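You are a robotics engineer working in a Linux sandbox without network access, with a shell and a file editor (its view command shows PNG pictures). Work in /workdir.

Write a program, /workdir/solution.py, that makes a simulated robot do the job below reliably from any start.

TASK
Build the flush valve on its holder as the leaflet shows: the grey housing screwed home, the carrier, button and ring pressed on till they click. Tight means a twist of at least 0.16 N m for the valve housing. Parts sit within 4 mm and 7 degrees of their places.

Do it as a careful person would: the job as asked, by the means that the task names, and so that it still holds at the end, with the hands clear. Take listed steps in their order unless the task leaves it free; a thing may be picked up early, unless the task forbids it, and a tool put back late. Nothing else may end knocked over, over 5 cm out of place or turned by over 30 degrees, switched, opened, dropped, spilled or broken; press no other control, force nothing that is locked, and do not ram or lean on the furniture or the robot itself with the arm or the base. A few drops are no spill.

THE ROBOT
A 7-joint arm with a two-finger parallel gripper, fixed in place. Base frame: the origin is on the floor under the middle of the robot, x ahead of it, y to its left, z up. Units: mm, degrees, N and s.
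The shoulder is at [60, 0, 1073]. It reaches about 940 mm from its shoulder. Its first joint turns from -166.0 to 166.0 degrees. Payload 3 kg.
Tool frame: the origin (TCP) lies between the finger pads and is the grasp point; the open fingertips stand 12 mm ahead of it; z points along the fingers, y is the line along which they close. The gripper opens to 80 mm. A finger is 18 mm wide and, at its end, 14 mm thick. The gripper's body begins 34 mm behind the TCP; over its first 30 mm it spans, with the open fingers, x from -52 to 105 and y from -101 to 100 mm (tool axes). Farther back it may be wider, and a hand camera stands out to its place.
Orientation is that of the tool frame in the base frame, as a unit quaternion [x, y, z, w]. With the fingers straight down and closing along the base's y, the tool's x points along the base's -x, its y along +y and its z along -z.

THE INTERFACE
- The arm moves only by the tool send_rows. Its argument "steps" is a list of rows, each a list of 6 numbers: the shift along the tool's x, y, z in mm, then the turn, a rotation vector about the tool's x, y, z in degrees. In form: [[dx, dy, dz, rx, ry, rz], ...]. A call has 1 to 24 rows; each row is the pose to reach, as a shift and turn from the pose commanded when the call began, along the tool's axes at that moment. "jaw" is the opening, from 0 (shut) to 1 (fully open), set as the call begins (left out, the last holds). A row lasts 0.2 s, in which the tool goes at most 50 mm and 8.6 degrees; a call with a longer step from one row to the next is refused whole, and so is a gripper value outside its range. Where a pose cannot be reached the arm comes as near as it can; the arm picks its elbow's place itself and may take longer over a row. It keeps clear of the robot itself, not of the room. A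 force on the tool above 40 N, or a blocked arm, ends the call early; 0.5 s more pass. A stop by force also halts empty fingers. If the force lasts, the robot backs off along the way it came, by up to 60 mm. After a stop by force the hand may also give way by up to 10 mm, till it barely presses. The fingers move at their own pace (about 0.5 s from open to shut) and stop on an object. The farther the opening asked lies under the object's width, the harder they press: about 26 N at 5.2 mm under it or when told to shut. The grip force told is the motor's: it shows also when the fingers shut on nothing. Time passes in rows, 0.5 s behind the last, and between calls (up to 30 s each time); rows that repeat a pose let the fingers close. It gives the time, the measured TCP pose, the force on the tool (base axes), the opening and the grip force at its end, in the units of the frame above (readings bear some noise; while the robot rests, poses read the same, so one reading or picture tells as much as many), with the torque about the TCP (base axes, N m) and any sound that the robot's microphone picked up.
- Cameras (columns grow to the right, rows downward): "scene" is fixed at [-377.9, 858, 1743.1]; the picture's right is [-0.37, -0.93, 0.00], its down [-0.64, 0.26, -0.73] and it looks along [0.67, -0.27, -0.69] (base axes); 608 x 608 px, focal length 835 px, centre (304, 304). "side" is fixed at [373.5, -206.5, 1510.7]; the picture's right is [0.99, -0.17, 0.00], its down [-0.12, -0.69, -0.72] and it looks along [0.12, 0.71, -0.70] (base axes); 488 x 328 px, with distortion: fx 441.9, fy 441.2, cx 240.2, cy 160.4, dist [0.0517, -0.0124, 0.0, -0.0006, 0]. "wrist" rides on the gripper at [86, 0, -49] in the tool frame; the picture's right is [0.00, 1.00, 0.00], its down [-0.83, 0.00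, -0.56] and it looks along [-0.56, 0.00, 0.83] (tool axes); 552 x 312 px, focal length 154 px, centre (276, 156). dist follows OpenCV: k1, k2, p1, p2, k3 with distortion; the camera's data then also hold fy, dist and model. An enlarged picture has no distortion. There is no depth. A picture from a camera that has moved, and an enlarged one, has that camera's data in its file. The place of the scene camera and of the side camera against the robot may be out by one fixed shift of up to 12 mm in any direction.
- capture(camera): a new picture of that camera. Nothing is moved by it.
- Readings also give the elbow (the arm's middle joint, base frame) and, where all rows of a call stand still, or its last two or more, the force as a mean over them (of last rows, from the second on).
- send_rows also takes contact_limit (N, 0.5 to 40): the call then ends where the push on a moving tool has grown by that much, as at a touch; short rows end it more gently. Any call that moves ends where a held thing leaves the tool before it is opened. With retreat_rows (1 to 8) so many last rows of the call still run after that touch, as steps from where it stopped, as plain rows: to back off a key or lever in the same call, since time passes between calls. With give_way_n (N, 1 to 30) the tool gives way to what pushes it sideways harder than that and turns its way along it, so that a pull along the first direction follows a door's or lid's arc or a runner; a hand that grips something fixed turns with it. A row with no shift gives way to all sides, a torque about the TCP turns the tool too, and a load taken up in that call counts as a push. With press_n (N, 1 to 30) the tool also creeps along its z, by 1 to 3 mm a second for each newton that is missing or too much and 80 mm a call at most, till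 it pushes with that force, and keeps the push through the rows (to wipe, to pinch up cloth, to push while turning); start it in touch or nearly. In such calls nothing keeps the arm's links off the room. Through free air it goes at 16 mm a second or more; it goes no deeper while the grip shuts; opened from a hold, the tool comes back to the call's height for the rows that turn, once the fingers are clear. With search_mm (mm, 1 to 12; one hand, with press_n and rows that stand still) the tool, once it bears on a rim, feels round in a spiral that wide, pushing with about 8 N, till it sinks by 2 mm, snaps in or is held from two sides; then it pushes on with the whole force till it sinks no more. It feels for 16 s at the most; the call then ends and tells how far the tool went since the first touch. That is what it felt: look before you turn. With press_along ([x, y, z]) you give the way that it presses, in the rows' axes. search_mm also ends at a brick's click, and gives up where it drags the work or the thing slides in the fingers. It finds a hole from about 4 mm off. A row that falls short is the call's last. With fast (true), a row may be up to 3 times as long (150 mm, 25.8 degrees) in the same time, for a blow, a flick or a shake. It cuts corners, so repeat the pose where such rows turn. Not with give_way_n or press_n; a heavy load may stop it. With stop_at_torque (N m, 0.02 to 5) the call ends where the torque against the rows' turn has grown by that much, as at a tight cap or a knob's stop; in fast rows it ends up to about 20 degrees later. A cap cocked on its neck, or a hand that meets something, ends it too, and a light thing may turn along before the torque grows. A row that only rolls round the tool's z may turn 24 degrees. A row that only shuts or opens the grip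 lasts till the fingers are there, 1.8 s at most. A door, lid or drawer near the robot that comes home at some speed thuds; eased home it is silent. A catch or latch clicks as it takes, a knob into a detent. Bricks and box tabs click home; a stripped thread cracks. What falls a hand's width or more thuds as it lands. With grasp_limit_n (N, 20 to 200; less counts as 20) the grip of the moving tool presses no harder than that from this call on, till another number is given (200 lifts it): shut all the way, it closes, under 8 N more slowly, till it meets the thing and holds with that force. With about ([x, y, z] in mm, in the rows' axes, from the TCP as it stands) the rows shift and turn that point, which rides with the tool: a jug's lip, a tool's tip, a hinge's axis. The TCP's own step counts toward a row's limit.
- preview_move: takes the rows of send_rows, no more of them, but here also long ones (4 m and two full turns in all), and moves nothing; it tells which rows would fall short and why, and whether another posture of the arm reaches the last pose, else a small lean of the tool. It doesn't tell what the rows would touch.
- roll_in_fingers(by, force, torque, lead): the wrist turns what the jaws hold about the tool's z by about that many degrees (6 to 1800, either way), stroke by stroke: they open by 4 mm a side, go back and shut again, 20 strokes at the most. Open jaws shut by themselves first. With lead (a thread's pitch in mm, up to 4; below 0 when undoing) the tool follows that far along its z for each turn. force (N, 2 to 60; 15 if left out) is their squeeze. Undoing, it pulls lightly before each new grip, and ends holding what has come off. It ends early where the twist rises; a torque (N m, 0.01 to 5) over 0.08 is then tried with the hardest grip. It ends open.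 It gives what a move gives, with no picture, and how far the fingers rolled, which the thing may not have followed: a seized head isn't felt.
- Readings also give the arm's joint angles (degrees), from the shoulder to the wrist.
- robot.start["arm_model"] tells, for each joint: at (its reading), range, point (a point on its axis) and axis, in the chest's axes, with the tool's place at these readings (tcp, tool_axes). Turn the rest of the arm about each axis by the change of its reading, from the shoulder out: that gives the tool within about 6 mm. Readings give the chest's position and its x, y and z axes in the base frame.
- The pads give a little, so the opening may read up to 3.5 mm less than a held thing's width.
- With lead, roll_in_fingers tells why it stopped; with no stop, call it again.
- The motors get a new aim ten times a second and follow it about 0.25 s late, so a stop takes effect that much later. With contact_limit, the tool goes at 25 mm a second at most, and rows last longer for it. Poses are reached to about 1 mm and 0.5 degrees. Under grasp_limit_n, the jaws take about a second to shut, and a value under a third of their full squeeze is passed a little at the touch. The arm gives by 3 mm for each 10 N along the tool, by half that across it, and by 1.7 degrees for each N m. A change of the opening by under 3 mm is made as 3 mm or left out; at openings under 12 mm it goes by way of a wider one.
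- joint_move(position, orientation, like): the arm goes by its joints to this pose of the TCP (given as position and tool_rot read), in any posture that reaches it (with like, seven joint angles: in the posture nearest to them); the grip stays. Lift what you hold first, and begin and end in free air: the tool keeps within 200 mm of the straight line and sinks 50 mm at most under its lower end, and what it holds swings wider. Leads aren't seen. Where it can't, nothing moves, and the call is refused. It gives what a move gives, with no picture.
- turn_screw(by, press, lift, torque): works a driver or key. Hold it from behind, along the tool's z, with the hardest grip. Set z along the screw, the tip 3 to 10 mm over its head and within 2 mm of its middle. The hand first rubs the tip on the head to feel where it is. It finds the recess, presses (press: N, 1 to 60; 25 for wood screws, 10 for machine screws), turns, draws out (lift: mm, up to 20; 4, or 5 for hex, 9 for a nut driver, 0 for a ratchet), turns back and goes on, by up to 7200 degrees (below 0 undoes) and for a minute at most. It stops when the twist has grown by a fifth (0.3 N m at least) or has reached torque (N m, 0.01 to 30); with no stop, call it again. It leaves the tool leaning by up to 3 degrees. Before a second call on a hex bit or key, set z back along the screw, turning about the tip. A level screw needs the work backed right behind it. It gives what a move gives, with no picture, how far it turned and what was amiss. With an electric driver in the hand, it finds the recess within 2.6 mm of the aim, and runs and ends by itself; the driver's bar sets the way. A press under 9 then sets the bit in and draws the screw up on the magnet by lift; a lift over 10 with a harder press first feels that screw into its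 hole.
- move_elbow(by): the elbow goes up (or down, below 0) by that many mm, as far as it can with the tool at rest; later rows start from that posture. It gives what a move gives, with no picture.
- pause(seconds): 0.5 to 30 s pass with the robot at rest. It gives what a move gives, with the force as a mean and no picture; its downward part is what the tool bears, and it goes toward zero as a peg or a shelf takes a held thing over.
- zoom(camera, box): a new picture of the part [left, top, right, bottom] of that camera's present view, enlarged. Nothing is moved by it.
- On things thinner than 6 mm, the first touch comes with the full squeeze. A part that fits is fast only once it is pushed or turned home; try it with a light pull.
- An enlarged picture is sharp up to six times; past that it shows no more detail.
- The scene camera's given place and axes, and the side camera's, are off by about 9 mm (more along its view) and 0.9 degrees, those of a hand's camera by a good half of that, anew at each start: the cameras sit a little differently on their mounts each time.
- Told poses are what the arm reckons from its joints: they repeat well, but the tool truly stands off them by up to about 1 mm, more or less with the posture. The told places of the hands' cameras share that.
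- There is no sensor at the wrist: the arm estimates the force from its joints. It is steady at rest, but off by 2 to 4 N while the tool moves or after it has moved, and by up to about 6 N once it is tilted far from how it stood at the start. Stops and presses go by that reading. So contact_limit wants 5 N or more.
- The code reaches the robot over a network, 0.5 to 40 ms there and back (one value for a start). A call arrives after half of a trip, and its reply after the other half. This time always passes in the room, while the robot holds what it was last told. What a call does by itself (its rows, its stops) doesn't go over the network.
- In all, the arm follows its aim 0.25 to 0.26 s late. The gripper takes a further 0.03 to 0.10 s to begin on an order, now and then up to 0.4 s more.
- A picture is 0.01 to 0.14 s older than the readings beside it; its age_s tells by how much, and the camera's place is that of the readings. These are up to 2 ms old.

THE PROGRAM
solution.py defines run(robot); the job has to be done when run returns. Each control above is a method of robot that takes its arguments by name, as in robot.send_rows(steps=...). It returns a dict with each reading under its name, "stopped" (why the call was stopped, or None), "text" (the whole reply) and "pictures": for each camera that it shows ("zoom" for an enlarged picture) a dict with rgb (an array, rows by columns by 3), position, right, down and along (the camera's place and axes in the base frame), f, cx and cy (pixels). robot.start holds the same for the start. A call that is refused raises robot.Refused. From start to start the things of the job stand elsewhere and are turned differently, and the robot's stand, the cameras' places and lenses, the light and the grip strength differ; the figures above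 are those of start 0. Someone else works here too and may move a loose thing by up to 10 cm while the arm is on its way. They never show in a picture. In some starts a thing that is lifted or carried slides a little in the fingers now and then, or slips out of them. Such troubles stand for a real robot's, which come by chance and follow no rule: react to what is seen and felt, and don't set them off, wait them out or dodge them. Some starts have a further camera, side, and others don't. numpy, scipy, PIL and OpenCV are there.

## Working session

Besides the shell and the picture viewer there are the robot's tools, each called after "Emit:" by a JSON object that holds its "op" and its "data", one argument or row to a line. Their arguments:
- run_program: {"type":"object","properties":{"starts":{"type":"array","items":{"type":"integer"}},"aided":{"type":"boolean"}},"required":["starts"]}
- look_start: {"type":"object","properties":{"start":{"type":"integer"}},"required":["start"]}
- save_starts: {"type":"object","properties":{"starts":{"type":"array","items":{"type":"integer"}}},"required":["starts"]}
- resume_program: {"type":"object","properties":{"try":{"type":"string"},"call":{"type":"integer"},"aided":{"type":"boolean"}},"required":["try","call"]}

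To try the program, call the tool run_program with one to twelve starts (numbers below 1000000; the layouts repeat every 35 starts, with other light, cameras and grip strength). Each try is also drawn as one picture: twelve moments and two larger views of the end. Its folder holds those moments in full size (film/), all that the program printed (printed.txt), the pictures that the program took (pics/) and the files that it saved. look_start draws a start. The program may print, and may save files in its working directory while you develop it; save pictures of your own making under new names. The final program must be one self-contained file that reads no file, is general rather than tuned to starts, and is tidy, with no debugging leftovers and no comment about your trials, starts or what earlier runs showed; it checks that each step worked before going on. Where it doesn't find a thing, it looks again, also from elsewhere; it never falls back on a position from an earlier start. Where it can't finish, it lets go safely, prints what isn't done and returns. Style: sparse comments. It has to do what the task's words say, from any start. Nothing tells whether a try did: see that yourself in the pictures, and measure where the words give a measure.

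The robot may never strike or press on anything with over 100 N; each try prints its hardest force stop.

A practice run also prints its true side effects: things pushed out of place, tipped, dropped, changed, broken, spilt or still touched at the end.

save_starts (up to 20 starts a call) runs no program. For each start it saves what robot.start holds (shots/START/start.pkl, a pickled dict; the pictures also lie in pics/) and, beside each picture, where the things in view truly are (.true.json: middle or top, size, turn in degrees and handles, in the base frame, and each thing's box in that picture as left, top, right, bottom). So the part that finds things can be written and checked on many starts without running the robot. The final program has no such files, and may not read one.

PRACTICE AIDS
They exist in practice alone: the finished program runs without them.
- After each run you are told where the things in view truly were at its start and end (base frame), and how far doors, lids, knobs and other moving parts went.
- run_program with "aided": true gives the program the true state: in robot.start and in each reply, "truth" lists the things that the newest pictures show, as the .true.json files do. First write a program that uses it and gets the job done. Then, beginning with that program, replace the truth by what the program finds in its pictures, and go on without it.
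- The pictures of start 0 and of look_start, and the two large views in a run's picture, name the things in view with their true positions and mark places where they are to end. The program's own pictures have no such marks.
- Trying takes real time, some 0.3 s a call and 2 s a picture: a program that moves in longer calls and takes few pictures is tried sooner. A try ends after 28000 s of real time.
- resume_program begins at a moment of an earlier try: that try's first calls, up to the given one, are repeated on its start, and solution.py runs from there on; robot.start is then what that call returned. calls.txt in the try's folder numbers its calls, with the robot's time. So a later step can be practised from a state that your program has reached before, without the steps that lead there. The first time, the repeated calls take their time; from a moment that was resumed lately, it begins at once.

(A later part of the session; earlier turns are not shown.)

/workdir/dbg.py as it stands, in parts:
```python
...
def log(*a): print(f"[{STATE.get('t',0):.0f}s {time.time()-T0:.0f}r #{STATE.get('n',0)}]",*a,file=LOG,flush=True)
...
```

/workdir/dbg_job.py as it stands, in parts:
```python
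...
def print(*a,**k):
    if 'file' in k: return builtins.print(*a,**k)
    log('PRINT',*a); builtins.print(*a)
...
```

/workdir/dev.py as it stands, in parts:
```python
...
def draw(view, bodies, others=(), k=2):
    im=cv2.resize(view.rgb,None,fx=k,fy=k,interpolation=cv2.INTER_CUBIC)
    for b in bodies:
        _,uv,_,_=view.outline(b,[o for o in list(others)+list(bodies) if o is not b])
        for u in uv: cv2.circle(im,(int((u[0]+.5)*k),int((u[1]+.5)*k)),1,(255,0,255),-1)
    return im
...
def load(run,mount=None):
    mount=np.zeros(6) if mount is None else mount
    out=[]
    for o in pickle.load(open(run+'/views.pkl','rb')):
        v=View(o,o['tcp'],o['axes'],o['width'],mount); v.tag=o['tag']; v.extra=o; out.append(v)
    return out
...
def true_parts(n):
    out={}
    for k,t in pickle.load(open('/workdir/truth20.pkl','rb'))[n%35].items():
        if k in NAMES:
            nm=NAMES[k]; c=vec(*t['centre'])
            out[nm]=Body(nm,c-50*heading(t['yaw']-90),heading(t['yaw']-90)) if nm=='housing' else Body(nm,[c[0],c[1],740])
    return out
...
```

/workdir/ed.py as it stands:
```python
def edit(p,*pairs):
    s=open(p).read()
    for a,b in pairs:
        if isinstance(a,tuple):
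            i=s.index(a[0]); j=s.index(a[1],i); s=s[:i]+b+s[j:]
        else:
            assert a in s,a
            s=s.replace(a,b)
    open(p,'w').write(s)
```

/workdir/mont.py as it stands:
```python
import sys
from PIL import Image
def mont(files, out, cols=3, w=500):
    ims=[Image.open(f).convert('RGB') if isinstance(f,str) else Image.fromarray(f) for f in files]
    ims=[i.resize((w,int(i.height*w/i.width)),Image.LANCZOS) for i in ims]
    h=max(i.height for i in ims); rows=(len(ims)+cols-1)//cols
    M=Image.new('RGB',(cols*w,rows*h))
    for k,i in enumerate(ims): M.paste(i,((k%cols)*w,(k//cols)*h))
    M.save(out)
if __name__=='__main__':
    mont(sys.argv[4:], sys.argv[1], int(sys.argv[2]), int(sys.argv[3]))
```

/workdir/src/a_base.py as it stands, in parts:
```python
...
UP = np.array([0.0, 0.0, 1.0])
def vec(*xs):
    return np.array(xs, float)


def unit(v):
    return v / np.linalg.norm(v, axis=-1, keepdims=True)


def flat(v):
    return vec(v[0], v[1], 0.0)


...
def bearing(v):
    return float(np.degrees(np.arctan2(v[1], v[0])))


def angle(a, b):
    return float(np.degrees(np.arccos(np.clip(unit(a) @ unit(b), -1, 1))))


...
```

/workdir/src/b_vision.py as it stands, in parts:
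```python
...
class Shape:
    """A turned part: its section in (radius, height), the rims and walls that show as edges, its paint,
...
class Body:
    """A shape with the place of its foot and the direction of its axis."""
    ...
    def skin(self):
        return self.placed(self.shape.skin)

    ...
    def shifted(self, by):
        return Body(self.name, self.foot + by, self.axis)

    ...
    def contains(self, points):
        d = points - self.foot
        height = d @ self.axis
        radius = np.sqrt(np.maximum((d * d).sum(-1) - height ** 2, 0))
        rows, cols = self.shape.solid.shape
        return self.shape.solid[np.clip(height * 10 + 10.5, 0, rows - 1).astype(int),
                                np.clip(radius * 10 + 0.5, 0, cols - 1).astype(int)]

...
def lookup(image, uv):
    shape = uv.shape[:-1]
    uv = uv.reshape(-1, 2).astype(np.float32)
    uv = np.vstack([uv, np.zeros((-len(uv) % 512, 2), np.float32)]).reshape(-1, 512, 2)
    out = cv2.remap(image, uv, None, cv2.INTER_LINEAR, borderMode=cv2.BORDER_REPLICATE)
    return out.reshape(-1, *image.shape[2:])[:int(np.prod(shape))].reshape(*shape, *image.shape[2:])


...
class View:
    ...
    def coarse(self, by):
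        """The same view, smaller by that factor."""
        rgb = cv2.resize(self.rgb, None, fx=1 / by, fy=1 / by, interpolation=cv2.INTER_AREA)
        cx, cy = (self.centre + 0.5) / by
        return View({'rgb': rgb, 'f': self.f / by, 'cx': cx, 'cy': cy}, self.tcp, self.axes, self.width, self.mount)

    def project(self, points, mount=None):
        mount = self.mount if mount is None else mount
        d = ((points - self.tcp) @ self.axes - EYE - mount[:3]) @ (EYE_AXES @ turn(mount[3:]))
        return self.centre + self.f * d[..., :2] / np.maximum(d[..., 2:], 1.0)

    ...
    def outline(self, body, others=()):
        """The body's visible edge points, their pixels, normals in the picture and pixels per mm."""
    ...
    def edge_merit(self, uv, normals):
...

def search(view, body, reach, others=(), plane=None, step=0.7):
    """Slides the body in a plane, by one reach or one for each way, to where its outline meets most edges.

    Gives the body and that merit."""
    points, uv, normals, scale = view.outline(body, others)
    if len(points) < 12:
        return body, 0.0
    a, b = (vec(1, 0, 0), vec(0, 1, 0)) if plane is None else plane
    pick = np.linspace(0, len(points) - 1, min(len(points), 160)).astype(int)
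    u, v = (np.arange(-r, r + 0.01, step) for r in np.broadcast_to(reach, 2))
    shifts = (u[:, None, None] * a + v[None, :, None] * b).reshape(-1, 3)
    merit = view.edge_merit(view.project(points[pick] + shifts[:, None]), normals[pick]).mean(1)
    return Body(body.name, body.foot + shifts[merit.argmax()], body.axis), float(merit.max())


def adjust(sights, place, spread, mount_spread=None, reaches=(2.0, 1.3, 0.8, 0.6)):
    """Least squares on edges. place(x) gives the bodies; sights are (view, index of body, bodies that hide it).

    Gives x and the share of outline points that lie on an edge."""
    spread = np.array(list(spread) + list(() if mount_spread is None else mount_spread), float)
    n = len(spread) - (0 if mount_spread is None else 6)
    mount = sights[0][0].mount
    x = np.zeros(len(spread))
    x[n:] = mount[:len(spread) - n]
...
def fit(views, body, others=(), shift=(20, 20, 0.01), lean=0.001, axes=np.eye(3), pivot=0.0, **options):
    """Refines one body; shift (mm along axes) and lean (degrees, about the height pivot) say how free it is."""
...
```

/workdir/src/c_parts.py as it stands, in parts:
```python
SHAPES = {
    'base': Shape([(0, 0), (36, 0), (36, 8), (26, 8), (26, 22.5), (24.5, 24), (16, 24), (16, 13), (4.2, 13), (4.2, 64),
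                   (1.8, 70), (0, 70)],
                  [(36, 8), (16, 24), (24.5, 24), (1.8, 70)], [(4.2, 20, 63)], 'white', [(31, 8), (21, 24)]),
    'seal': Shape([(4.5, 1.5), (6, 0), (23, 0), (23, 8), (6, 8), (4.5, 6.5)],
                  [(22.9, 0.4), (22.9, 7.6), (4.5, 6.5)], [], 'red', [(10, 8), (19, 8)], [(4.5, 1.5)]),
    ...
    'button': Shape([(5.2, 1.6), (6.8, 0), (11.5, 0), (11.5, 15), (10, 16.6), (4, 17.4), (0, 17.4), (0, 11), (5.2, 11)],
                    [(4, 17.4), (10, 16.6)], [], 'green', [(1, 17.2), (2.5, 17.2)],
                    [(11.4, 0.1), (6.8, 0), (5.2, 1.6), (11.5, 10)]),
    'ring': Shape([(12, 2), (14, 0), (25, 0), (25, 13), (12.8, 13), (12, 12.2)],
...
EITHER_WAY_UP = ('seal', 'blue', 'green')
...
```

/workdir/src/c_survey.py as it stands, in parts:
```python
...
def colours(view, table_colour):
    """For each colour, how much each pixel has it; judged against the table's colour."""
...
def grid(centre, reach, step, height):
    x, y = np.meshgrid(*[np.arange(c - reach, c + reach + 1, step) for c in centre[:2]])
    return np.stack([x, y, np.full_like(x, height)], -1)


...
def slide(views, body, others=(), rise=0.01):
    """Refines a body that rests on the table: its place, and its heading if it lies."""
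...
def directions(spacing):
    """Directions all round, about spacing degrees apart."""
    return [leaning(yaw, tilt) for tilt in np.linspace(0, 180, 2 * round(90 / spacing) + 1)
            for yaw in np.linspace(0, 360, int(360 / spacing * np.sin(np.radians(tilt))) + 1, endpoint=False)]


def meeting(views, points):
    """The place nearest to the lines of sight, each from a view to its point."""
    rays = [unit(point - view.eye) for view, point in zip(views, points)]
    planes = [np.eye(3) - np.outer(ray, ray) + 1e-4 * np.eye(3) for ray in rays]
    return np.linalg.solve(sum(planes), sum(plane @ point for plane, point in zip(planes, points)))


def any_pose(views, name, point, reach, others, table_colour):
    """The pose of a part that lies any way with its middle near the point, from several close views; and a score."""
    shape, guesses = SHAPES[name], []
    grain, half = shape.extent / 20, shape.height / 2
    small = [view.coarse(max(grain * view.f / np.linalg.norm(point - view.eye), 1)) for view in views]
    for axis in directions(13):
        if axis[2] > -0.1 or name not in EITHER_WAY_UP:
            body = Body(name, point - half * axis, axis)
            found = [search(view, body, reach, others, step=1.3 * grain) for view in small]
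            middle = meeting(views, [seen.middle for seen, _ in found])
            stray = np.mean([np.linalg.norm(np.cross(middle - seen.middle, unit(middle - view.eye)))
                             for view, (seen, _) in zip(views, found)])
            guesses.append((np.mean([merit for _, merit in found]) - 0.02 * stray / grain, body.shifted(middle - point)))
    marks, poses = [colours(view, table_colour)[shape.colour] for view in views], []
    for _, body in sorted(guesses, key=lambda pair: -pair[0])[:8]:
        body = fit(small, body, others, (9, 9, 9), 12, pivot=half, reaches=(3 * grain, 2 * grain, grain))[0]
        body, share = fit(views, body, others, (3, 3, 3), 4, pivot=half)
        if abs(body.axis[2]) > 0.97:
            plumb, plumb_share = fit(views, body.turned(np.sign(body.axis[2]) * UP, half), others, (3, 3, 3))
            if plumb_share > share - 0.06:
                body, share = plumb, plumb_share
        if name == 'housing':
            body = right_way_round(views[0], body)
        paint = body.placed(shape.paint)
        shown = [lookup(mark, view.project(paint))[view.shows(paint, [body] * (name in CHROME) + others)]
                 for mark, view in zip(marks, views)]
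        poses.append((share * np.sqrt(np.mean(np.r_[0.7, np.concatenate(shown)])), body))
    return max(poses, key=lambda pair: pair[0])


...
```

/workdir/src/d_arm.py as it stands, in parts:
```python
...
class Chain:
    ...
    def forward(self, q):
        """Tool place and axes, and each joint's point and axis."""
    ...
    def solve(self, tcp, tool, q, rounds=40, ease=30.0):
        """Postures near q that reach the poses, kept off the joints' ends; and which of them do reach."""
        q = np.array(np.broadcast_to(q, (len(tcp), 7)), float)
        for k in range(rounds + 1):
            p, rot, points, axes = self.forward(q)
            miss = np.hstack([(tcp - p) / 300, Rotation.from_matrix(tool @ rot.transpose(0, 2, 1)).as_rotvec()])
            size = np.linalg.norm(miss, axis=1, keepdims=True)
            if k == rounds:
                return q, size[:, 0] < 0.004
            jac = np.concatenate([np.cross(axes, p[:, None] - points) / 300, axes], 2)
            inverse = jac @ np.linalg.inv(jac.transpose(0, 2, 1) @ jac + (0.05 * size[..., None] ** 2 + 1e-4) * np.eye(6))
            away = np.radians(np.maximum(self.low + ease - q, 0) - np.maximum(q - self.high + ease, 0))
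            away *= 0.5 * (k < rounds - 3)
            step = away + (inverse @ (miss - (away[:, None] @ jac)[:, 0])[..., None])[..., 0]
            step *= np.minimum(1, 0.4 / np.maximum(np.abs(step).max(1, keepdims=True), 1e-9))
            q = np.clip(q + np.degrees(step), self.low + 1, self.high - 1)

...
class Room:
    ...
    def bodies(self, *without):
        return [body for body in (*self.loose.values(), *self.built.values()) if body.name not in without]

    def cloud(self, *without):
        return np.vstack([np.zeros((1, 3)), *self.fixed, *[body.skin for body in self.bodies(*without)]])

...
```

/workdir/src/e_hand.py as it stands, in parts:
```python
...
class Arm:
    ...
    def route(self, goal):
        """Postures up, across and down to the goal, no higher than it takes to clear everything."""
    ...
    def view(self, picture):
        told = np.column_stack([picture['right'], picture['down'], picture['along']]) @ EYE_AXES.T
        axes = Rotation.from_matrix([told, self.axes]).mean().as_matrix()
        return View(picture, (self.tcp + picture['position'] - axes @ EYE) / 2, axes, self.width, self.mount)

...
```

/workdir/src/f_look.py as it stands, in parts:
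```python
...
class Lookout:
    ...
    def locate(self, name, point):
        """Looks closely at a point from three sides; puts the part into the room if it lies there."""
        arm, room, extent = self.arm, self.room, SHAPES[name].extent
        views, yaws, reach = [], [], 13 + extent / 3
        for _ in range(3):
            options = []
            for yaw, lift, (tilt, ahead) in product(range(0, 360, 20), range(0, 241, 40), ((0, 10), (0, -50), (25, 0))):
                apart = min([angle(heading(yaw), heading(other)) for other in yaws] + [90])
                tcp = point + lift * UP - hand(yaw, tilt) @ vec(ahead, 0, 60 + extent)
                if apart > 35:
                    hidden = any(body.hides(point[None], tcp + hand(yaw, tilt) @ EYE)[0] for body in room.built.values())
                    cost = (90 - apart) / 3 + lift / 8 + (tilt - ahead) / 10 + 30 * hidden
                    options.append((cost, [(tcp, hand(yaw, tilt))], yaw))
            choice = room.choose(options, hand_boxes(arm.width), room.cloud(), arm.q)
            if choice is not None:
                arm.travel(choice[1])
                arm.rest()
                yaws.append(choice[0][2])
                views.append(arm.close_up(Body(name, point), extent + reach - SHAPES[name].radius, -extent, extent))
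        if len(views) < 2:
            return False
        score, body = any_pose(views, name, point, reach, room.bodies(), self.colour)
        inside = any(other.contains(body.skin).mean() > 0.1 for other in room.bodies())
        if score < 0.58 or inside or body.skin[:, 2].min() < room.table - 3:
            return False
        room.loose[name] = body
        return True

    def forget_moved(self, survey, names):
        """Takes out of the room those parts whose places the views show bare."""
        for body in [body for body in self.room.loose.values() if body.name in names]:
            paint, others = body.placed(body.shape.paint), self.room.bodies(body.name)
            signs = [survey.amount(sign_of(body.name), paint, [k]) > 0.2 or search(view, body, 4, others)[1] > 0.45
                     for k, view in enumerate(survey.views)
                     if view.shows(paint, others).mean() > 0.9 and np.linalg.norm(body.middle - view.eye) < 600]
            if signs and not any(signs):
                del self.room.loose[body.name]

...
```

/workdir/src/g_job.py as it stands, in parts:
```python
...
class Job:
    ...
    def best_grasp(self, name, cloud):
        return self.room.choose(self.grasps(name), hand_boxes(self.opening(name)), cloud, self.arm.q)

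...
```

```bash
cd /workdir && sed -n 72,84p runs/025_start17/calls.txt | tr '\n' ';'; echo; cat > t18.py <<'E'
from dev import *
import sys
st=pickle.load(open('shots/17/start.pkl','rb'))
class R: start=st; Refused=Exception
st.setdefault('stopped',None)
V=load('runs/025_start17'); q=[v.extra['q'] for v in V if 'q' in v.extra]
for x in q[:10]: print(x)
job=Job(R); arm=job.arm; room=job.room
room.table=740; room.unexplored=0; room.loose=true_parts(17); room.built['base']=Body('base',[367.3,438.4,758])
arm.q=q[8]
ch=job.best_grasp('seal',room.cloud('seal')); print('goal',ch[1],ch[0][1][0][0],bearing(ch[0][1][0][1][:,0]))
arm.width=70
for leg in arm.route(ch[1]):
    print('leg'); t=arm.chain.forward(leg)[0]
    for a,b in zip(leg,t): print(a.round(),b.round())
E
python3 t18.py
```

```text
72 80.3 s send_rows;73 81.3 s pause;74 81.3 s zoom;75 86.9 s send_rows;76 88.6 s send_rows;77 91.5 s send_rows;78 93.7 s joint_move;79 96.1 s send_rows;80 97.4 s send_rows;81 98.3 s send_rows;82 99.6 s send_rows;83 100.3 s send_rows;84 101.3 s pause;
[ 65.8   7.2 -11.5 130.5   2.   42.3  -1.5]
[ 49.7   8.5  -1.8 128.5   0.6  43.   78.2]
[ 55.1   7.   -1.9 130.4   0.5  42.6 -86.5]
[  53.7    2.1    6.   137.2   -0.7   40.7 -154.1]
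[ 66.4  14.7  -2.3 139.6 -79.7  29.4 -47.7]
[ 55.6  18.2   1.5 130.2  -1.1  31.4 -82. ]
[ 68.5  16.8  -0.8 135.5 -73.2  39.8 -43.3]
[ 58.4  18.   -3.3 130.6   1.7  31.3  -1.5]
[ 45.6  31.3  -6.9 109.6  40.6  69.   33.9]
goal [114.29  30.45 -60.76 151.29  66.    28.89  88.78] [355.  252.  798.5] 85.50518775245135
leg
[ 46.  31.  -7. 110.  41.  69.  34.] [421. 419. 851.]
[ 46.  28.  -7. 109.  40.  72.  36.] [423. 422. 884.]
[ 46.  25.  -8. 109.  39.  75.  38.] [424. 424. 917.]
[ 46.  22.  -8. 108.  38.  78.  40.] [424. 424. 950.]
[ 46.  19.  -9. 107.  37.  81.  42.] [423. 422. 982.]
[ 46.  16.  -9. 107.  36.  83.  44.] [ 421.  419. 1015.]
leg
[ 46.  16.  -9. 107.  36.  83.  44.] [ 421.  419. 1015.]
[ 51.  19. -14. 109.  37.  84.  46.] [411. 409. 979.]
[ 56.  22. -20. 111.  38.  84.  49.] [399. 397. 944.]
[ 61.  25. -25. 113.  40.  84.  51.] [388. 382. 912.]
[ 66.  28. -31. 115.  41.  84.  53.] [378. 365. 883.]
[ 72.  31. -36. 117.  42.  84.  56.] [370. 345. 860.]
[ 77.  34. -42. 120.  44.  84.  58.] [363. 324. 841.]
[ 83.  37. -48. 122.  45.  85.  61.] [359. 303. 829.]
[ 88.  40. -54. 124.  47.  85.  63.] [358. 283. 822.]
[ 94.  44. -61. 126.  48.  85.  66.] [359. 264. 822.]
[100.  47. -67. 129.  50.  85.  69.] [363. 248. 829.]
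[106.  50. -73. 131.  51.  85.  71.] [367. 236. 842.]
[112.  54. -80. 134.  53.  85.  74.] [372. 228. 861.]
[118.  57. -87. 136.  54.  86.  77.] [375. 225. 885.]
[125.  61. -93. 139.  56.  86.  80.] [376. 227. 914.]
[ 131.   64. -100.  142.   58.   86.   82.] [374. 233. 946.]
[ 137.   68. -107.  144.   59.   86.   85.] [367. 242. 980.]
[ 143.   71. -113.  146.   61.   86.   88.] [ 355.  252. 1015.]
leg
[ 143.   71. -113.  146.   61.   86.   88.] [ 355.  252. 1015.]
[ 140.   67. -108.  147.   61.   80.   88.] [372. 241. 983.]
[ 137.   63. -102.  147.   62.   74.   88.] [383. 230. 948.]
[133.  57. -96. 148.  62.  67.  88.] [390. 221. 912.]
[129.  52. -89. 149.  63.  59.  88.] [390. 215. 876.]
[126.  47. -82. 149.  64.  52.  88.] [385. 216. 846.]
[122.  41. -75. 150.  65.  44.  89.] [377. 222. 822.]
[118.  36. -68. 151.  65.  37.  89.] [366. 235. 806.]
[114.  30. -61. 151.  66.  29.  89.] [355. 252. 798.]
```

```bash
cd /workdir && python3 - <<'E'
from ed import edit
edit('src/d_arm.py',
("""            away = np.radians(np.maximum(self.low + ease - q, 0) - np.maximum(q - self.high + ease, 0))
            away *= 0.5 * (k < rounds - 3)
""","""            away = np.maximum(self.low + ease - q, 0) - np.maximum(q - self.high + ease, 0)
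            away[:, 2:4] = q[:, 2:3] * (-0.4, 0)
            away = np.radians(away) * 0.5 * (k < rounds - 3)
"""),
('''"""Postures near q that reach the poses, kept off the joints' ends; and which of them do reach."""''','''"""Postures near q for the poses, with the elbow up and the joints off their ends; and which of them reach."""'''))
E
cat > t19.py <<'E'
from dev import *
import sys
T=pickle.load(open('truth20.pkl','rb'))
BASES={0:None}
import re
def base_of(n):
    for f in sorted(glob.glob(f'runs/01[56]_start{n}/views.pkl')): pass
    t=T[n]
    for k,v in t.items():
        if 'base' in k or 'holder' in k: return vec(v['centre'][0],v['centre'][1],758)
print(list(T[0]))
E
python3 t19.py; cat t11.py | head -40
```

```text
['valve seal', 'overflow pipe', 'large float', 'small float', 'valve housing', 'button carrier', 'half flush button', 'full flush ring']
from dev import *
def setup(n):
    s=pickle.load(open(f'shots/{n}/start.pkl','rb')); chain=Chain(s); room=Room(chain); r=pickle.load(open(f'v/room{n}.pkl','rb'))
    room.fixed=r['fixed']; room.loose=true_parts(n); room.unexplored=0.; room.table=740.; room.loose['housing'].foot[2]=769
    room.built['base']=Body('base',vec(*r['base'][:2],758)); return s,chain,room
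if __name__=='__main__':
  s,chain,room=setup(7); b=room.loose['ring']; az=bearing(b.middle-chain.shoulder)
  print(chain.low,chain.high)
  for tilt in (30,37,45,52,60,70):
    for sgn in (1,-1):
      best=None
      for r in np.arange(820,960,3):
        foot=flat(chain.shoulder)+r*heading(az)+740*UP; t=tilt*sgn; R=hand(az+(180 if sgn<0 else 0),t)
        pad=vec(-np.clip(t/5,-9,9),0,12); tcp=foot+UP*(3+(9-abs(pad[0]))*np.sin(np.radians(tilt)))-R@pad
        q=chain.seeds(tcp); q,ok=chain.solve(np.tile(tcp,(len(q),1)),np.tile(R,(len(q),1,1)),q,rounds=80)
        g=room.arm_gaps(q,np.zeros((1,3))); good=ok&(g>0)
        if good.any():
            i=np.argmax(np.where(good,q[:,3],-1)); 
            if q[i,3]>=30: r30=r
            best=(r,q[i].round(),round(g[i]),round(room.hand_gaps(tcp[None],R[None],hand_boxes(74),np.zeros((1,3)))[0]))
      print(tilt,sgn,r30,best)
```

```bash
cd /workdir && python3 - <<'E'
import pickle
from mont import mont
o=pickle.load(open('runs/025_start16/views.pkl','rb'))
o=[v for v in o if v['tag']=='button:locate']
print(len(o))
sel=[0,1,2,6,7,8,21,22,23,30,31,32,36,37,38,42,43,44]
mont([o[i]['rgb'] for i in sel],'v/a.png',6,330)
E
```

```text
78
```

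View /workdir/v/a.png

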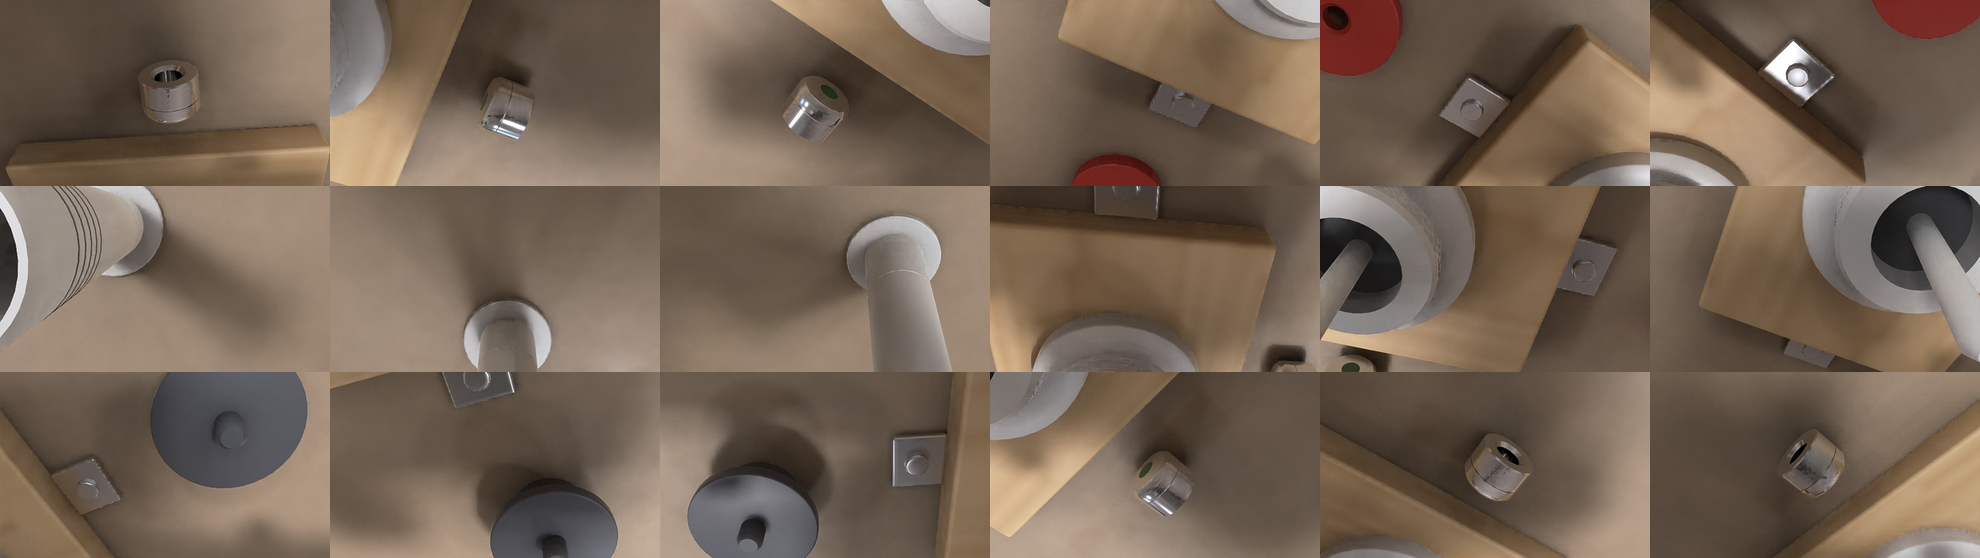

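```bash
cd /workdir && cat > t20.py <<'E'
from dev import *
import re,sys,time
from multiprocessing import Pool
def cases():
    out=[]
    for run in sorted(glob.glob('runs/02[345]_start*')):
        L=[l for l in open(run+'/log.txt') if '] locate ' in l]
        if not L: continue
        V=load(run); n=int(run.split('start')[1])
        pano=[v for v in V if v.tag=='pano'][0]
        col=np.median(lookup(pano.log,pano.project(grid(pano.tcp+150*unit(flat(pano.tcp-vec(60,0,0))),150,8,740).reshape(-1,3))),0)
        groups=[]
        for v in V:
            if v.tag.endswith(':locate'):
                v.mount=v.extra['mount']
                if groups and np.allclose(groups[-1][0].extra['foot'],v.extra['foot']) and len(groups[-1])<3: groups[-1].append(v)
                else: groups.append([v])
        for g in groups:
            p=g[0].extra['foot']; name=g[0].tag.split(':')[0]
            l=[l for l in L if f'#{g[-1].extra["n"]}]' in l]
            if len(g)<2 or not l: continue
            l=l[0]; ok=' True ' in l
            arrs=[np.array(a.replace(',',' ').split(),float) for a in re.findall(r'array\(\[(.*?)\]\)',l)]
            others=[]
            if n==16:
                o=true_parts(16); del o['button']; o['blue']=Body('blue',[621,411,740]); o['base']=Body('base',[353.5,509.3,758]); others=list(o.values())
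                ok=np.linalg.norm(p[:2]-(305,454))<15
                if ok: arrs=[vec(305,454,751.5),None]
            out.append((run[5:],name,p,g,others,col,ok,arrs))
    return out
C=cases()
def one(i):
    run,name,p,g,others,col,ok,arrs=C[i]; t=time.time()
    try: s,b=any_pose(g,name,p,13+SHAPES[name].extent/3,others,col)
    except TypeError: s,b=any_pose(g,name,p,others,740,col)
    if ok: return f'+ {run} {name} {s:.2f} d={np.linalg.norm(b.middle-arrs[0]):.1f} ang={angle(b.axis,arrs[1]) if arrs[1] is not None else -1:.0f} {b.axis} low {b.skin[:,2].min()-740:.1f} {time.time()-t:.0f}s'
    return f'- {run} {name} {s:.2f} {b.middle.round()} low {b.skin[:,2].min()-740:.1f}' if s>0.42 else None
if __name__=='__main__':
    idx=[i for i,c in enumerate(C) if (len(sys.argv)<2 or any(a in c[0] or a==c[1] for a in sys.argv[1:])) and not ('38' in c[0] and not c[6] and i%3)]
    print(len(idx))
    with Pool(2) as P:
        for r in P.imap(one,idx):
            if r: print(r)
E
grep "explore" runs/025_start16/log.txt | cut -c1-140; python3 - <<'E'
from ed import edit
edit('/workdir/src/b_vision.py',
(("def search(view","def adjust("),'''def merits(view, body, shifts, others=()):
    """How well the body's outline meets edges at each of the shifts."""
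    points, uv, normals, scale = view.outline(body, others)
    if len(points) < 12:
        return np.zeros(len(shifts))
    pick = np.linspace(0, len(points) - 1, min(len(points), 160)).astype(int)
    return view.edge_merit(view.project(points[pick] + shifts[:, None]), normals[pick]).mean(1)


def lattice(reach, step, plane=((1, 0, 0), (0, 1, 0))):
    """Shifts in a plane, by one reach or one for each way."""
    u, v = (np.arange(-r, r + 0.01, step) for r in np.broadcast_to(reach, 2))
    return (u[:, None, None] * plane[0] + v[None, :, None] * plane[1]).reshape(-1, 3)


def search(view, body, reach, others=(), step=0.7, **options):
    """Slides the body to where its outline meets most edges; gives the body and that merit."""
    shifts = lattice(reach, step, **options)
    merit = merits(view, body, shifts, others)
    return body.shifted(shifts[merit.argmax()] * merit.any()), float(merit.max())


'''))
edit('/workdir/src/c_survey.py',
(("def any_pose(","        body = fit(small"),'''def any_pose(views, name, point, others, table, table_colour):
    """The pose of a part that lies any way with its middle near the point, from several close views; and a score.

    It tries poses that rest on the table, and poses anywhere that the views agree on."""
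    shape, resting, free = SHAPES[name], [], []
    grain, half = shape.extent / 20, shape.height / 2
    small = [view.coarse(max(grain * view.f / np.linalg.norm(point - view.eye), 1)) for view in views]
    shifts = lattice(13 + shape.extent / 3, 1.3 * grain)
    for axis in directions(13):
        if axis[2] > -0.1 or name not in EITHER_WAY_UP:
            body = Body(name, point - half * axis, axis)
            if point[2] < table + 80:
                body = body.shifted((table - body.skin[:, 2].min()) * UP)
            merit = np.array([merits(view, body, shifts, others) for view in small])
            resting.append((merit.mean(0).max(), body.shifted(shifts[merit.mean(0).argmax()])))
            seen = body.middle + shifts[merit.argmax(1)]
            middle = meeting(views, seen)
            stray = np.mean([np.linalg.norm(np.cross(middle - p, unit(middle - view.eye))) for view, p in zip(views, seen)])
            free.append((merit.max(1).mean() - 0.02 * stray / grain, body.shifted(middle - body.middle)))
    marks, poses = [colours(view, table_colour)[shape.colour] for view in views], []
    for _, body in [pair for guesses in (resting, free) for pair in sorted(guesses, key=lambda pair: -pair[0])[:6]]:
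'''),
("""        poses.append((share * np.sqrt(np.mean(np.r_[0.7, np.concatenate(shown)])), body))
""","""        bare, whole = (sum(len(view.outline(body, hiding)[0]) for view in views) for hiding in (others, ()))
        score = share * np.sqrt(np.mean(np.r_[0.7, np.concatenate(shown)]) * min(1.3 * bare / (whole + 1), 1))
        sunk = body.skin[:, 2].min() < table - 3 or any(other.contains(body.skin).mean() > 0.1 for other in others)
        poses.append((score * (not sunk), body))
"""))
edit('/workdir/src/f_look.py',
(("        score, body = any_pose(","    def forget_moved"),'''        score, body = any_pose(views, name, point, room.bodies(), room.table, self.colour)
        if score > 0.58:
            room.loose[name] = body
        return score > 0.58

'''))
E
```

```text
[84s 75r #77] explore mount [ 2.37  4.14 -3.44  0.12  0.25 -0.28] base [367.81 508.72 758.08] {'blue': [252.0, 816.0], 'green': [653.0, 265.
```

```bash
cd /workdir && sed -i 's/\[353.5,509.3,758\]/[367.8,508.7,758]/' t20.py && OMP_NUM_THREADS=1 timeout 570 python3 t20.py start16 button 2>&1 | tail -40
```

```text
28
+ 023_start45 button 0.83 d=0.0 ang=0 [-0.  0. -1.] low 0.3 11s
+ 023_start45 button 0.99 d=0.0 ang=0 [-0. -0.  1.] low 0.6 10s
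+ 025_start16 button 0.79 d=0.8 ang=-1 [0.7  0.72 0.01] low -0.1 10s
- 025_start16 button 0.51 [279. 596. 752.] low -2.4
+ 025_start16 button 0.55 d=4.3 ang=-1 [-0. -0. -1.] low -1.1 9s
- 025_start16 button 0.45 [430. 448. 751.] low -1.3
- 025_start16 button 0.43 [374. 592. 755.] low 3.3
- 025_start16 button 0.44 [505. 595. 756.] low 4.3
```

```bash
cd /workdir && cat > t21.py <<'E'
from t20 import *
P=[c for c in C if 'start16' in c[0] and c[6]]
ims=[]
for c in P:
    g=c[3]; ax=unit(vec(.7,.72,0)); b=Body('button',vec(305,454,751.5)-8.7*ax,ax)
    print([search(v,b,3)[1] for v in g])
    b,s=fit(g,b,c[4],(3,3,3),4,pivot=8.7); print(b.middle,b.axis,s,[search(v,b,0.1)[1] for v in g])
    for v in g:
        im=draw(v,[b],k=3); u=((v.project(b.middle)+.5)*3).astype(int); ims.append(im[max(u[1]-220,0):u[1]+220,max(u[0]-250,0):u[0]+250])
mont(ims,'v/a.png',3,500)
E
python3 t21.py
```

```text
[0.7184413003751168, 0.524428754750075, 0.8119133294433164]
[305.31 453.34 751.19] [0.7  0.72 0.01] 0.968503937007874 [0.7179268991236755, 0.5150575519813478, 0.8170495642998767]
[0.6211166626976441, 0.7079235022202245, 0.6485333801366802]
[305.44 453.41 751.51] [0.69 0.72 0.02] 0.9365079365079365 [0.6361197765021556, 0.7007794427718481, 0.6585848684840004]
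```

View /workdir/v/a.png

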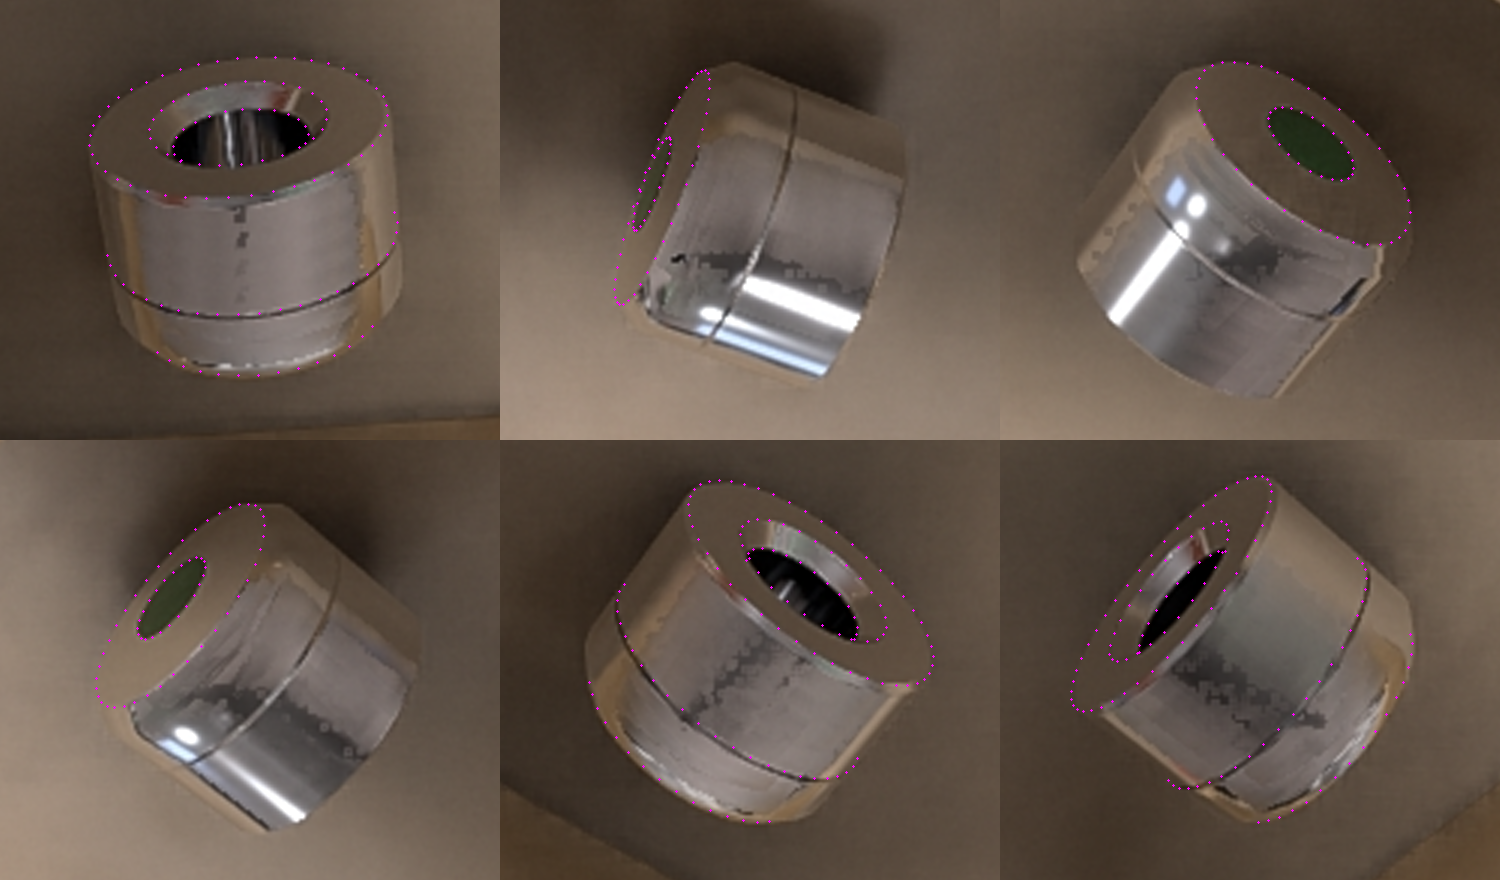

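```bash
cd /workdir && cat > t22.py <<'E'
from dev import *
old=SHAPES['button']
sec=[(5.2, 1.6), (6.8, 0), (11.5, 0), (11.5, 15), (10, 16.6), (4, 17.4), (0, 17.4), (0, 11), (5.2, 11)]
new=Shape(sec,[(4, 17.4), (10, 16.6),(11.4, 0.1),(11.5, 10)],[(11.5,1,14.5)],'green',[(1, 17.2), (2.5, 17.2)],[(6.8, 0), (5.2, 1.6)])
for run in sorted(glob.glob('runs/02[345]_start*'))[::2]:
    out=[]
    for v in load(run):
        if v.tag in('button:sight','button:check_load','button:inspect'):
            v.mount=v.extra['mount']; r=[]
            for sh in (old,new):
                SHAPES['button']=sh
                b=Body('button',v.extra['foot'],v.extra['axis'])
                oth=[Body('carrier',b.foot-23*UP)] if 'inspect' in v.tag else []
                b,m=search(v,b,4,oth)
                r.append((slide([v],b,oth) if 'sight' in v.tag else fit([v],b,oth,shift=(1,1,3),lean=2))+(m,))
            out.append(f"{v.tag[7:9]} {(r[1][0].foot-r[0][0].foot).round(1)} {r[0][1]:.2f}>{r[1][1]:.2f}")
    print(run[5:],' | '.join(out))
E
python3 t22.py; python3 - <<'E'
from ed import edit
edit('/workdir/src/c_parts.py',("""[(4, 17.4), (10, 16.6)], [], 'green', [(1, 17.2), (2.5, 17.2)],
                    [(11.4, 0.1), (6.8, 0), (5.2, 1.6), (11.5, 10)]),""","""[(4, 17.4), (10, 16.6), (11.5, 10), (11.4, 0.1)], [(11.5, 1, 14.5)], 'green', [(1, 17.2), (2.5, 17.2)],
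                    [(6.8, 0), (5.2, 1.6)]),"""))
E
OMP_NUM_THREADS=1 timeout 500 python3 t20.py start16 button 2>&1 | tail -40
```

```text
023_start36 si [ 0.1 -0.  -0. ] 1.00>0.99 | si [ 0.1 -0.1 -0. ] 1.00>0.99 | ch [ 0.5 -0.5 -0.3] 1.00>1.00 | ch [ 0.5 -0.  -0.2] 1.00>1.00 | in [-0.2  0.1  0.2] 0.97>0.95
023_start43 si [-0.   0.1 -0. ] 1.00>0.99 | si [-0.   0.1 -0. ] 1.00>0.98 | ch [ 0.   0.8 -0.4] 1.00>0.98 | ch [ 0.4  0.4 -0.3] 1.00>0.99 | in [ 0.3  0.2 -0.4] 0.98>1.00
024_start12 si [ 0.   0.1 -0. ] 1.00>0.98 | si [ 0. -0.  0.] 1.00>1.00 | ch [ 0.1  0.2 -0.1] 1.00>1.00 | ch [ 0.1  0.1 -0.1] 1.00>1.00 | in [-0.  -0.1  0.1] 0.98>0.97
024_start15 si [ 0.1 -0.  -0. ] 1.00>0.98 | si [ 0.1 -0.1 -0. ] 1.00>0.99 | ch [ 0.4 -0.2 -0.2] 1.00>0.99 | ch [ 0.4 -0.1 -0.2] 1.00>1.00 | in [-0.5  0.1  0.4] 0.98>0.98
024_start5 si [-0.1  0.  -0. ] 1.00>0.98 | si [-0.2  0.  -0. ] 1.00>0.98 | ch [-0.5  0.2 -0.2] 1.00>0.99 | ch [-0.9 -0.4 -0.4] 0.98>0.84 | si [ 0.1 -0.1 -0. ] 1.00>0.99 | si [ 0.2 -0.1 -0. ] 1.00>0.99 | ch [ 0.6 -0.3 -0.2] 1.00>1.00 | ch [ 0.2 -0.6 -0.2] 0.98>1.00 | in [-0.   0.2  0.2] 1.00>1.00
024_start7 si [-0.1  0.  -0. ] 1.00>0.98 | si [-0.1  0.1 -0. ] 1.00>0.98 | ch [-0.3  0.4 -0.3] 1.00>0.99 | ch [-0.4  0.3 -0.2] 1.00>1.00 | si [-0.  -0.1 -0. ] 1.00>0.99 | si [-0. -0. -0.] 1.00>0.98 | ch [-0.3 -0.4 -0.2] 1.00>0.98 | ch [-0.1 -0.2 -0.1] 1.00>1.00 | in [0.3 0.4 0.4] 1.00>1.00
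025_start11 si [ 0.   0.1 -0. ] 1.00>0.99 | si [ 0.1  0.1 -0. ] 1.00>0.99 | ch [ 0.1  0.2 -0.1] 1.00>0.99 | ch [-0.   0.1  0. ] 0.98>0.98 | in [-0.3  0.2  0.3] 0.98>0.96
025_start16 si [ 0.  0. -0.] 1.00>1.00 | si [ 0.  0. -0.] 1.00>1.00 | ch [ 0.4  0.5 -0.3] 1.00>1.00 | si [-4.7  2.4  0. ] 0.14>0.15 | si [ 4.4 -0.2  0. ] 0.16>0.19
025_start18 si [-0.  0. -0.] 1.00>1.00 | si [ 0.  -0.1  0. ] 1.00>0.99 | ch [-0.3  0.2 -0.1] 1.00>0.99 | ch [ 0.2 -0.1  0.1] 1.00>1.00 | in [ 0.6 -0.   0.5] 1.00>1.00
28
+ 023_start45 button 0.82 d=0.0 ang=0 [-0. -0. -1.] low 0.3 12s
+ 023_start45 button 0.97 d=0.1 ang=0 [ 0. -0.  1.] low 0.6 12s
+ 025_start16 button 0.94 d=0.8 ang=-1 [0.7  0.72 0.01] low -0.2 12s
- 025_start16 button 0.43 [421. 451. 755.] low 1.8
+ 025_start16 button 0.56 d=3.7 ang=-1 [-0.3   0.24 -0.92] low -3.0 12s
- 025_start16 button 0.46 [432. 449. 751.] low -1.0
```

```bash
cd /workdir && cat > t21.py <<'E'
from t20 import *
P=[c for c in C if 'start16' in c[0] and c[6]]
for c in P:
  run,name,point,views,others,col,ok,arrs=c; print(point,len(views))
  for div in (20,32):
    shape=SHAPES[name]; grain,half=shape.extent/div,shape.height/2
    small = [view.coarse(max(grain * view.f / np.linalg.norm(point - view.eye), 1)) for view in views]
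    shifts = lattice(13 + shape.extent / 3, 1.3 * grain); R=[]
    for axis in directions(13):
        body = Body(name, point - half * axis, axis); body = body.shifted((740 - body.skin[:, 2].min()) * UP)
        merit = np.array([merits(view, body, shifts, others) for view in small]).mean(0)
        R.append((round(merit.max(),2),round(angle(axis,vec(.7,.72,0))),round(np.linalg.norm(body.middle+shifts[merit.argmax()]-(305.4,453.4,751.5)),1)))
    R.sort(reverse=True); print(div,[tuple(map(float,r)) for r in R[:8]]); print('  true',[(i,*map(float,r)) for i,r in enumerate(R) if r[1]<14])
E
python3 t21.py
```

```text
[309.4  455.   748.13] 3
20 [(0.37, 95.0, 2.7), (0.36, 94.0, 2.8), (0.36, 91.0, 2.4), (0.36, 88.0, 2.4), (0.36, 84.0, 3.1), (0.36, 6.0, 0.8), (0.35, 106.0, 1.5), (0.35, 103.0, 2.0)]
  true [(5, 0.36, 6.0, 0.8), (18, 0.34, 7.0, 0.5)]
32 [(0.45, 6.0, 0.5), (0.42, 7.0, 0.6), (0.35, 94.0, 2.7), (0.35, 83.0, 1.2), (0.34, 101.0, 2.4), (0.34, 95.0, 2.5), (0.34, 88.0, 2.3), (0.34, 77.0, 1.2)]
  true [(0, 0.45, 6.0, 0.5), (1, 0.42, 7.0, 0.6)]
[309.4  455.   748.13] 3
20 [(0.46, 103.0, 1.7), (0.46, 102.0, 0.8), (0.45, 116.0, 1.4), (0.45, 112.0, 1.4), (0.45, 101.0, 1.2), (0.44, 113.0, 1.5), (0.43, 83.0, 1.9), (0.43, 83.0, 0.6)]
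  true [(8, 0.43, 6.0, 1.0), (20, 0.42, 7.0, 0.5)]
32 [(0.5, 6.0, 0.5), (0.49, 7.0, 0.5), (0.43, 103.0, 1.6), (0.42, 102.0, 1.1), (0.41, 112.0, 1.5), (0.41, 106.0, 1.4), (0.41, 101.0, 0.8), (0.41, 90.0, 3.4)]
  true [(0, 0.5, 6.0, 0.5), (1, 0.49, 7.0, 0.5)]
```

```bash
cd /workdir && sed -i 's|grain, half = shape.extent / 20, shape.height / 2|grain, half = shape.extent / (32 if name in CHROME else 22), shape.height / 2|' src/c_survey.py && (OMP_NUM_THREADS=1 timeout 1500 python3 t20.py > v/t20.txt 2>&1; cat v/t20.txt | cut -c1-110)
```

```text
76
+ 023_start36 blue 0.97 d=0.0 ang=0 [-0.  0.  1.] low -0.3 5s
+ 023_start36 ring 0.90 d=0.0 ang=0 [-0. -0.  1.] low -0.1 15s
+ 023_start36 ring 0.94 d=0.0 ang=0 [-0. -0.  1.] low 0.3 15s
+ 023_start38 housing 0.86 d=0.0 ang=0 [-0.13  0.99  0.01] low 0.7 5s
+ 023_start43 housing 0.85 d=0.0 ang=0 [ 0.35  0.94 -0.  ] low -0.7 5s
+ 023_start43 carrier 0.95 d=0.0 ang=0 [ 0.  0. -1.] low -0.7 6s
+ 023_start43 carrier 0.91 d=0.0 ang=0 [-0.31 -0.26 -0.92] low -1.2 6s
+ 023_start43 carrier 0.95 d=0.0 ang=0 [0. 0. 1.] low -0.5 6s
+ 023_start45 blue 0.97 d=0.0 ang=0 [-0.  0.  1.] low 0.8 4s
+ 023_start45 blue 0.88 d=0.0 ang=0 [-0.29 -0.96  0.  ] low 1.3 4s
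+ 023_start45 blue 0.92 d=0.0 ang=0 [-0.  0.  1.] low 0.7 4s
+ 023_start45 button 0.82 d=0.0 ang=0 [-0. -0. -1.] low 0.3 23s
+ 023_start45 button 0.97 d=0.1 ang=0 [ 0. -0.  1.] low 0.6 23s
+ 023_start45 ring 0.96 d=0.0 ang=0 [ 0. -0.  1.] low 0.9 15s
+ 024_start12 seal 0.94 d=0.0 ang=0 [-0. -0.  1.] low -0.5 4s
+ 024_start13 seal 0.98 d=0.0 ang=0 [-0. -0.  1.] low -0.1 4s
+ 024_start13 housing 0.89 d=0.0 ang=0 [-0.56 -0.83  0.01] low 0.8 5s
+ 024_start13 housing 0.91 d=0.0 ang=0 [-0.51 -0.86  0.01] low 0.8 5s
+ 024_start15 ring 0.82 d=0.0 ang=0 [0. 0. 1.] low -0.3 15s
+ 024_start15 ring 0.90 d=0.0 ang=0 [0. 0. 1.] low -0.2 14s
+ 024_start15 pipe 0.68 d=0.0 ang=0 [0. 0. 1.] low -1.4 6s
+ 024_start4 blue 0.95 d=0.0 ang=0 [ 0. -0.  1.] low -0.2 4s
+ 024_start5 seal 0.97 d=0.0 ang=0 [-0.  0.  1.] low -0.3 4s
+ 024_start5 blue 0.97 d=0.0 ang=0 [-0.98  0.2   0.  ] low 0.2 4s
+ 024_start5 blue 0.96 d=0.0 ang=0 [0. 0. 1.] low -0.4 4s
+ 024_start7 ring 0.90 d=0.0 ang=0 [ 0. -0.  1.] low 0.1 15s
+ 024_start7 seal 0.98 d=0.0 ang=0 [-0. -0.  1.] low -0.1 4s
+ 025_start11 carrier 0.94 d=0.0 ang=0 [0. 0. 1.] low 1.0 6s
+ 025_start11 seal 0.97 d=0.0 ang=0 [-0. -0.  1.] low 0.1 4s
+ 025_start14 green 0.97 d=0.0 ang=0 [-0.  0.  1.] low 0.0 5s
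+ 025_start16 button 0.94 d=0.8 ang=-1 [0.7  0.72 0.01] low -0.2 24s
- 025_start16 button 0.48 [420. 451. 752.] low -0.5
+ 025_start16 button 0.56 d=3.7 ang=-1 [-0.29  0.24 -0.92] low -3.0 24s
- 025_start16 button 0.43 [432. 450. 752.] low -0.6
+ 025_start18 seal 0.96 d=0.0 ang=0 [-0.  0.  1.] low -0.9 4s
+ 025_start18 pipe 0.81 d=0.0 ang=0 [ 1.    0.01 -0.06] low -1.0 6s
+ 025_start18 pipe 0.81 d=0.0 ang=0 [ 1.    0.02 -0.06] low -0.8 6s
+ 025_start18 blue 0.94 d=0.0 ang=0 [0. 0. 1.] low -0.5 5s
+ 025_start18 housing 0.89 d=0.0 ang=0 [0.43 0.9  0.  ] low 0.5 5s
+ 025_start18 green 0.95 d=0.0 ang=0 [-0.  0.  1.] low -0.7 5s
+ 025_start18 ring 0.97 d=0.0 ang=0 [-0. -0.  1.] low -0.8 15s
+ 025_start19 pipe 0.85 d=0.2 ang=0 [-0.52 -0.85 -0.06] low 0.8 6s
+ 025_start19 pipe 0.74 d=0.0 ang=0 [0. 0. 1.] low 0.5 6s
+ 025_start19 carrier 0.88 d=0.0 ang=0 [0. 0. 1.] low 1.1 7s
+ 025_start19 ring 0.96 d=0.0 ang=0 [ 0. -0.  1.] low 0.8 14s
```

```bash
cd /workdir && cat > t21.py <<'E'
from t20 import *
import dev
c=[c for c in C if 'start16' in c[0] and c[6]][1]
run,name,point,views,others,col,ok,arrs=c
_f=dev.fit
def f(v,b,*a,**k):
    r=_f(v,b,*a,**k); print(b.middle,b.axis,'->',r[0].middle,r[0].axis,round(r[1],2)); return r
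dev.fit=f
print(dev.any_pose(views,name,point,others,740,col), col, np.exp(col)-12)
E
python3 t21.py | head -12; python3 t21.py | tail -1
```

```text
[305.07 453.6  751.21] [0.62 0.78 0.  ] -> [305.5  453.5  751.21] [0.69 0.72 0.01] 0.91
[305.5  453.5  751.21] [0.69 0.72 0.01] -> [305.48 453.46 751.31] [0.69 0.72 0.01] 0.94
[305.65 453.01 751.21] [0.78 0.62 0.  ] -> [305.48 453.48 751.3 ] [0.7  0.72 0.02] 0.9
[305.48 453.48 751.3 ] [0.7  0.72 0.02] -> [305.48 453.45 751.33] [0.69 0.72 0.01] 0.95
[305.65 452.42 752.71] [-0.42  0.1   0.9 ] -> [305.83 453.15 752.11] [-0.44  0.05  0.9 ] 0.6
[305.83 453.15 752.11] [-0.44  0.05  0.9 ] -> [305.91 453.27 751.81] [-0.46  0.08  0.88] 0.66
[306.24 453.6  750.8 ] [-0.2  -0.1   0.97] -> [306.52 453.41 750.87] [-0.22 -0.09  0.97] 0.6
[306.52 453.41 750.87] [-0.22 -0.09  0.97] -> [306.58 453.2  750.92] [-0.23 -0.08  0.97] 0.69
[305.65 453.6  750.79] [-0.05 -0.22  0.97] -> [306.11 453.37 751.15] [-0.09 -0.23  0.97] 0.6
[306.11 453.37 751.15] [-0.09 -0.23  0.97] -> [306.13 453.28 751.25] [-0.08 -0.24  0.97] 0.73
[306.24 453.6  752.71] [-0.42 -0.1   0.9 ] -> [305.73 453.56 752.27] [-0.39 -0.07  0.92] 0.56
[305.73 453.56 752.27] [-0.39 -0.07  0.92] -> [305.64 453.85 752.18] [-0.41 -0.07  0.91] 0.61
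(np.float32(0.5646936), <dev.Body object at 0x7f120e308280>) [5.29 5.16 5.02] [186.3  162.11 138.97]
```

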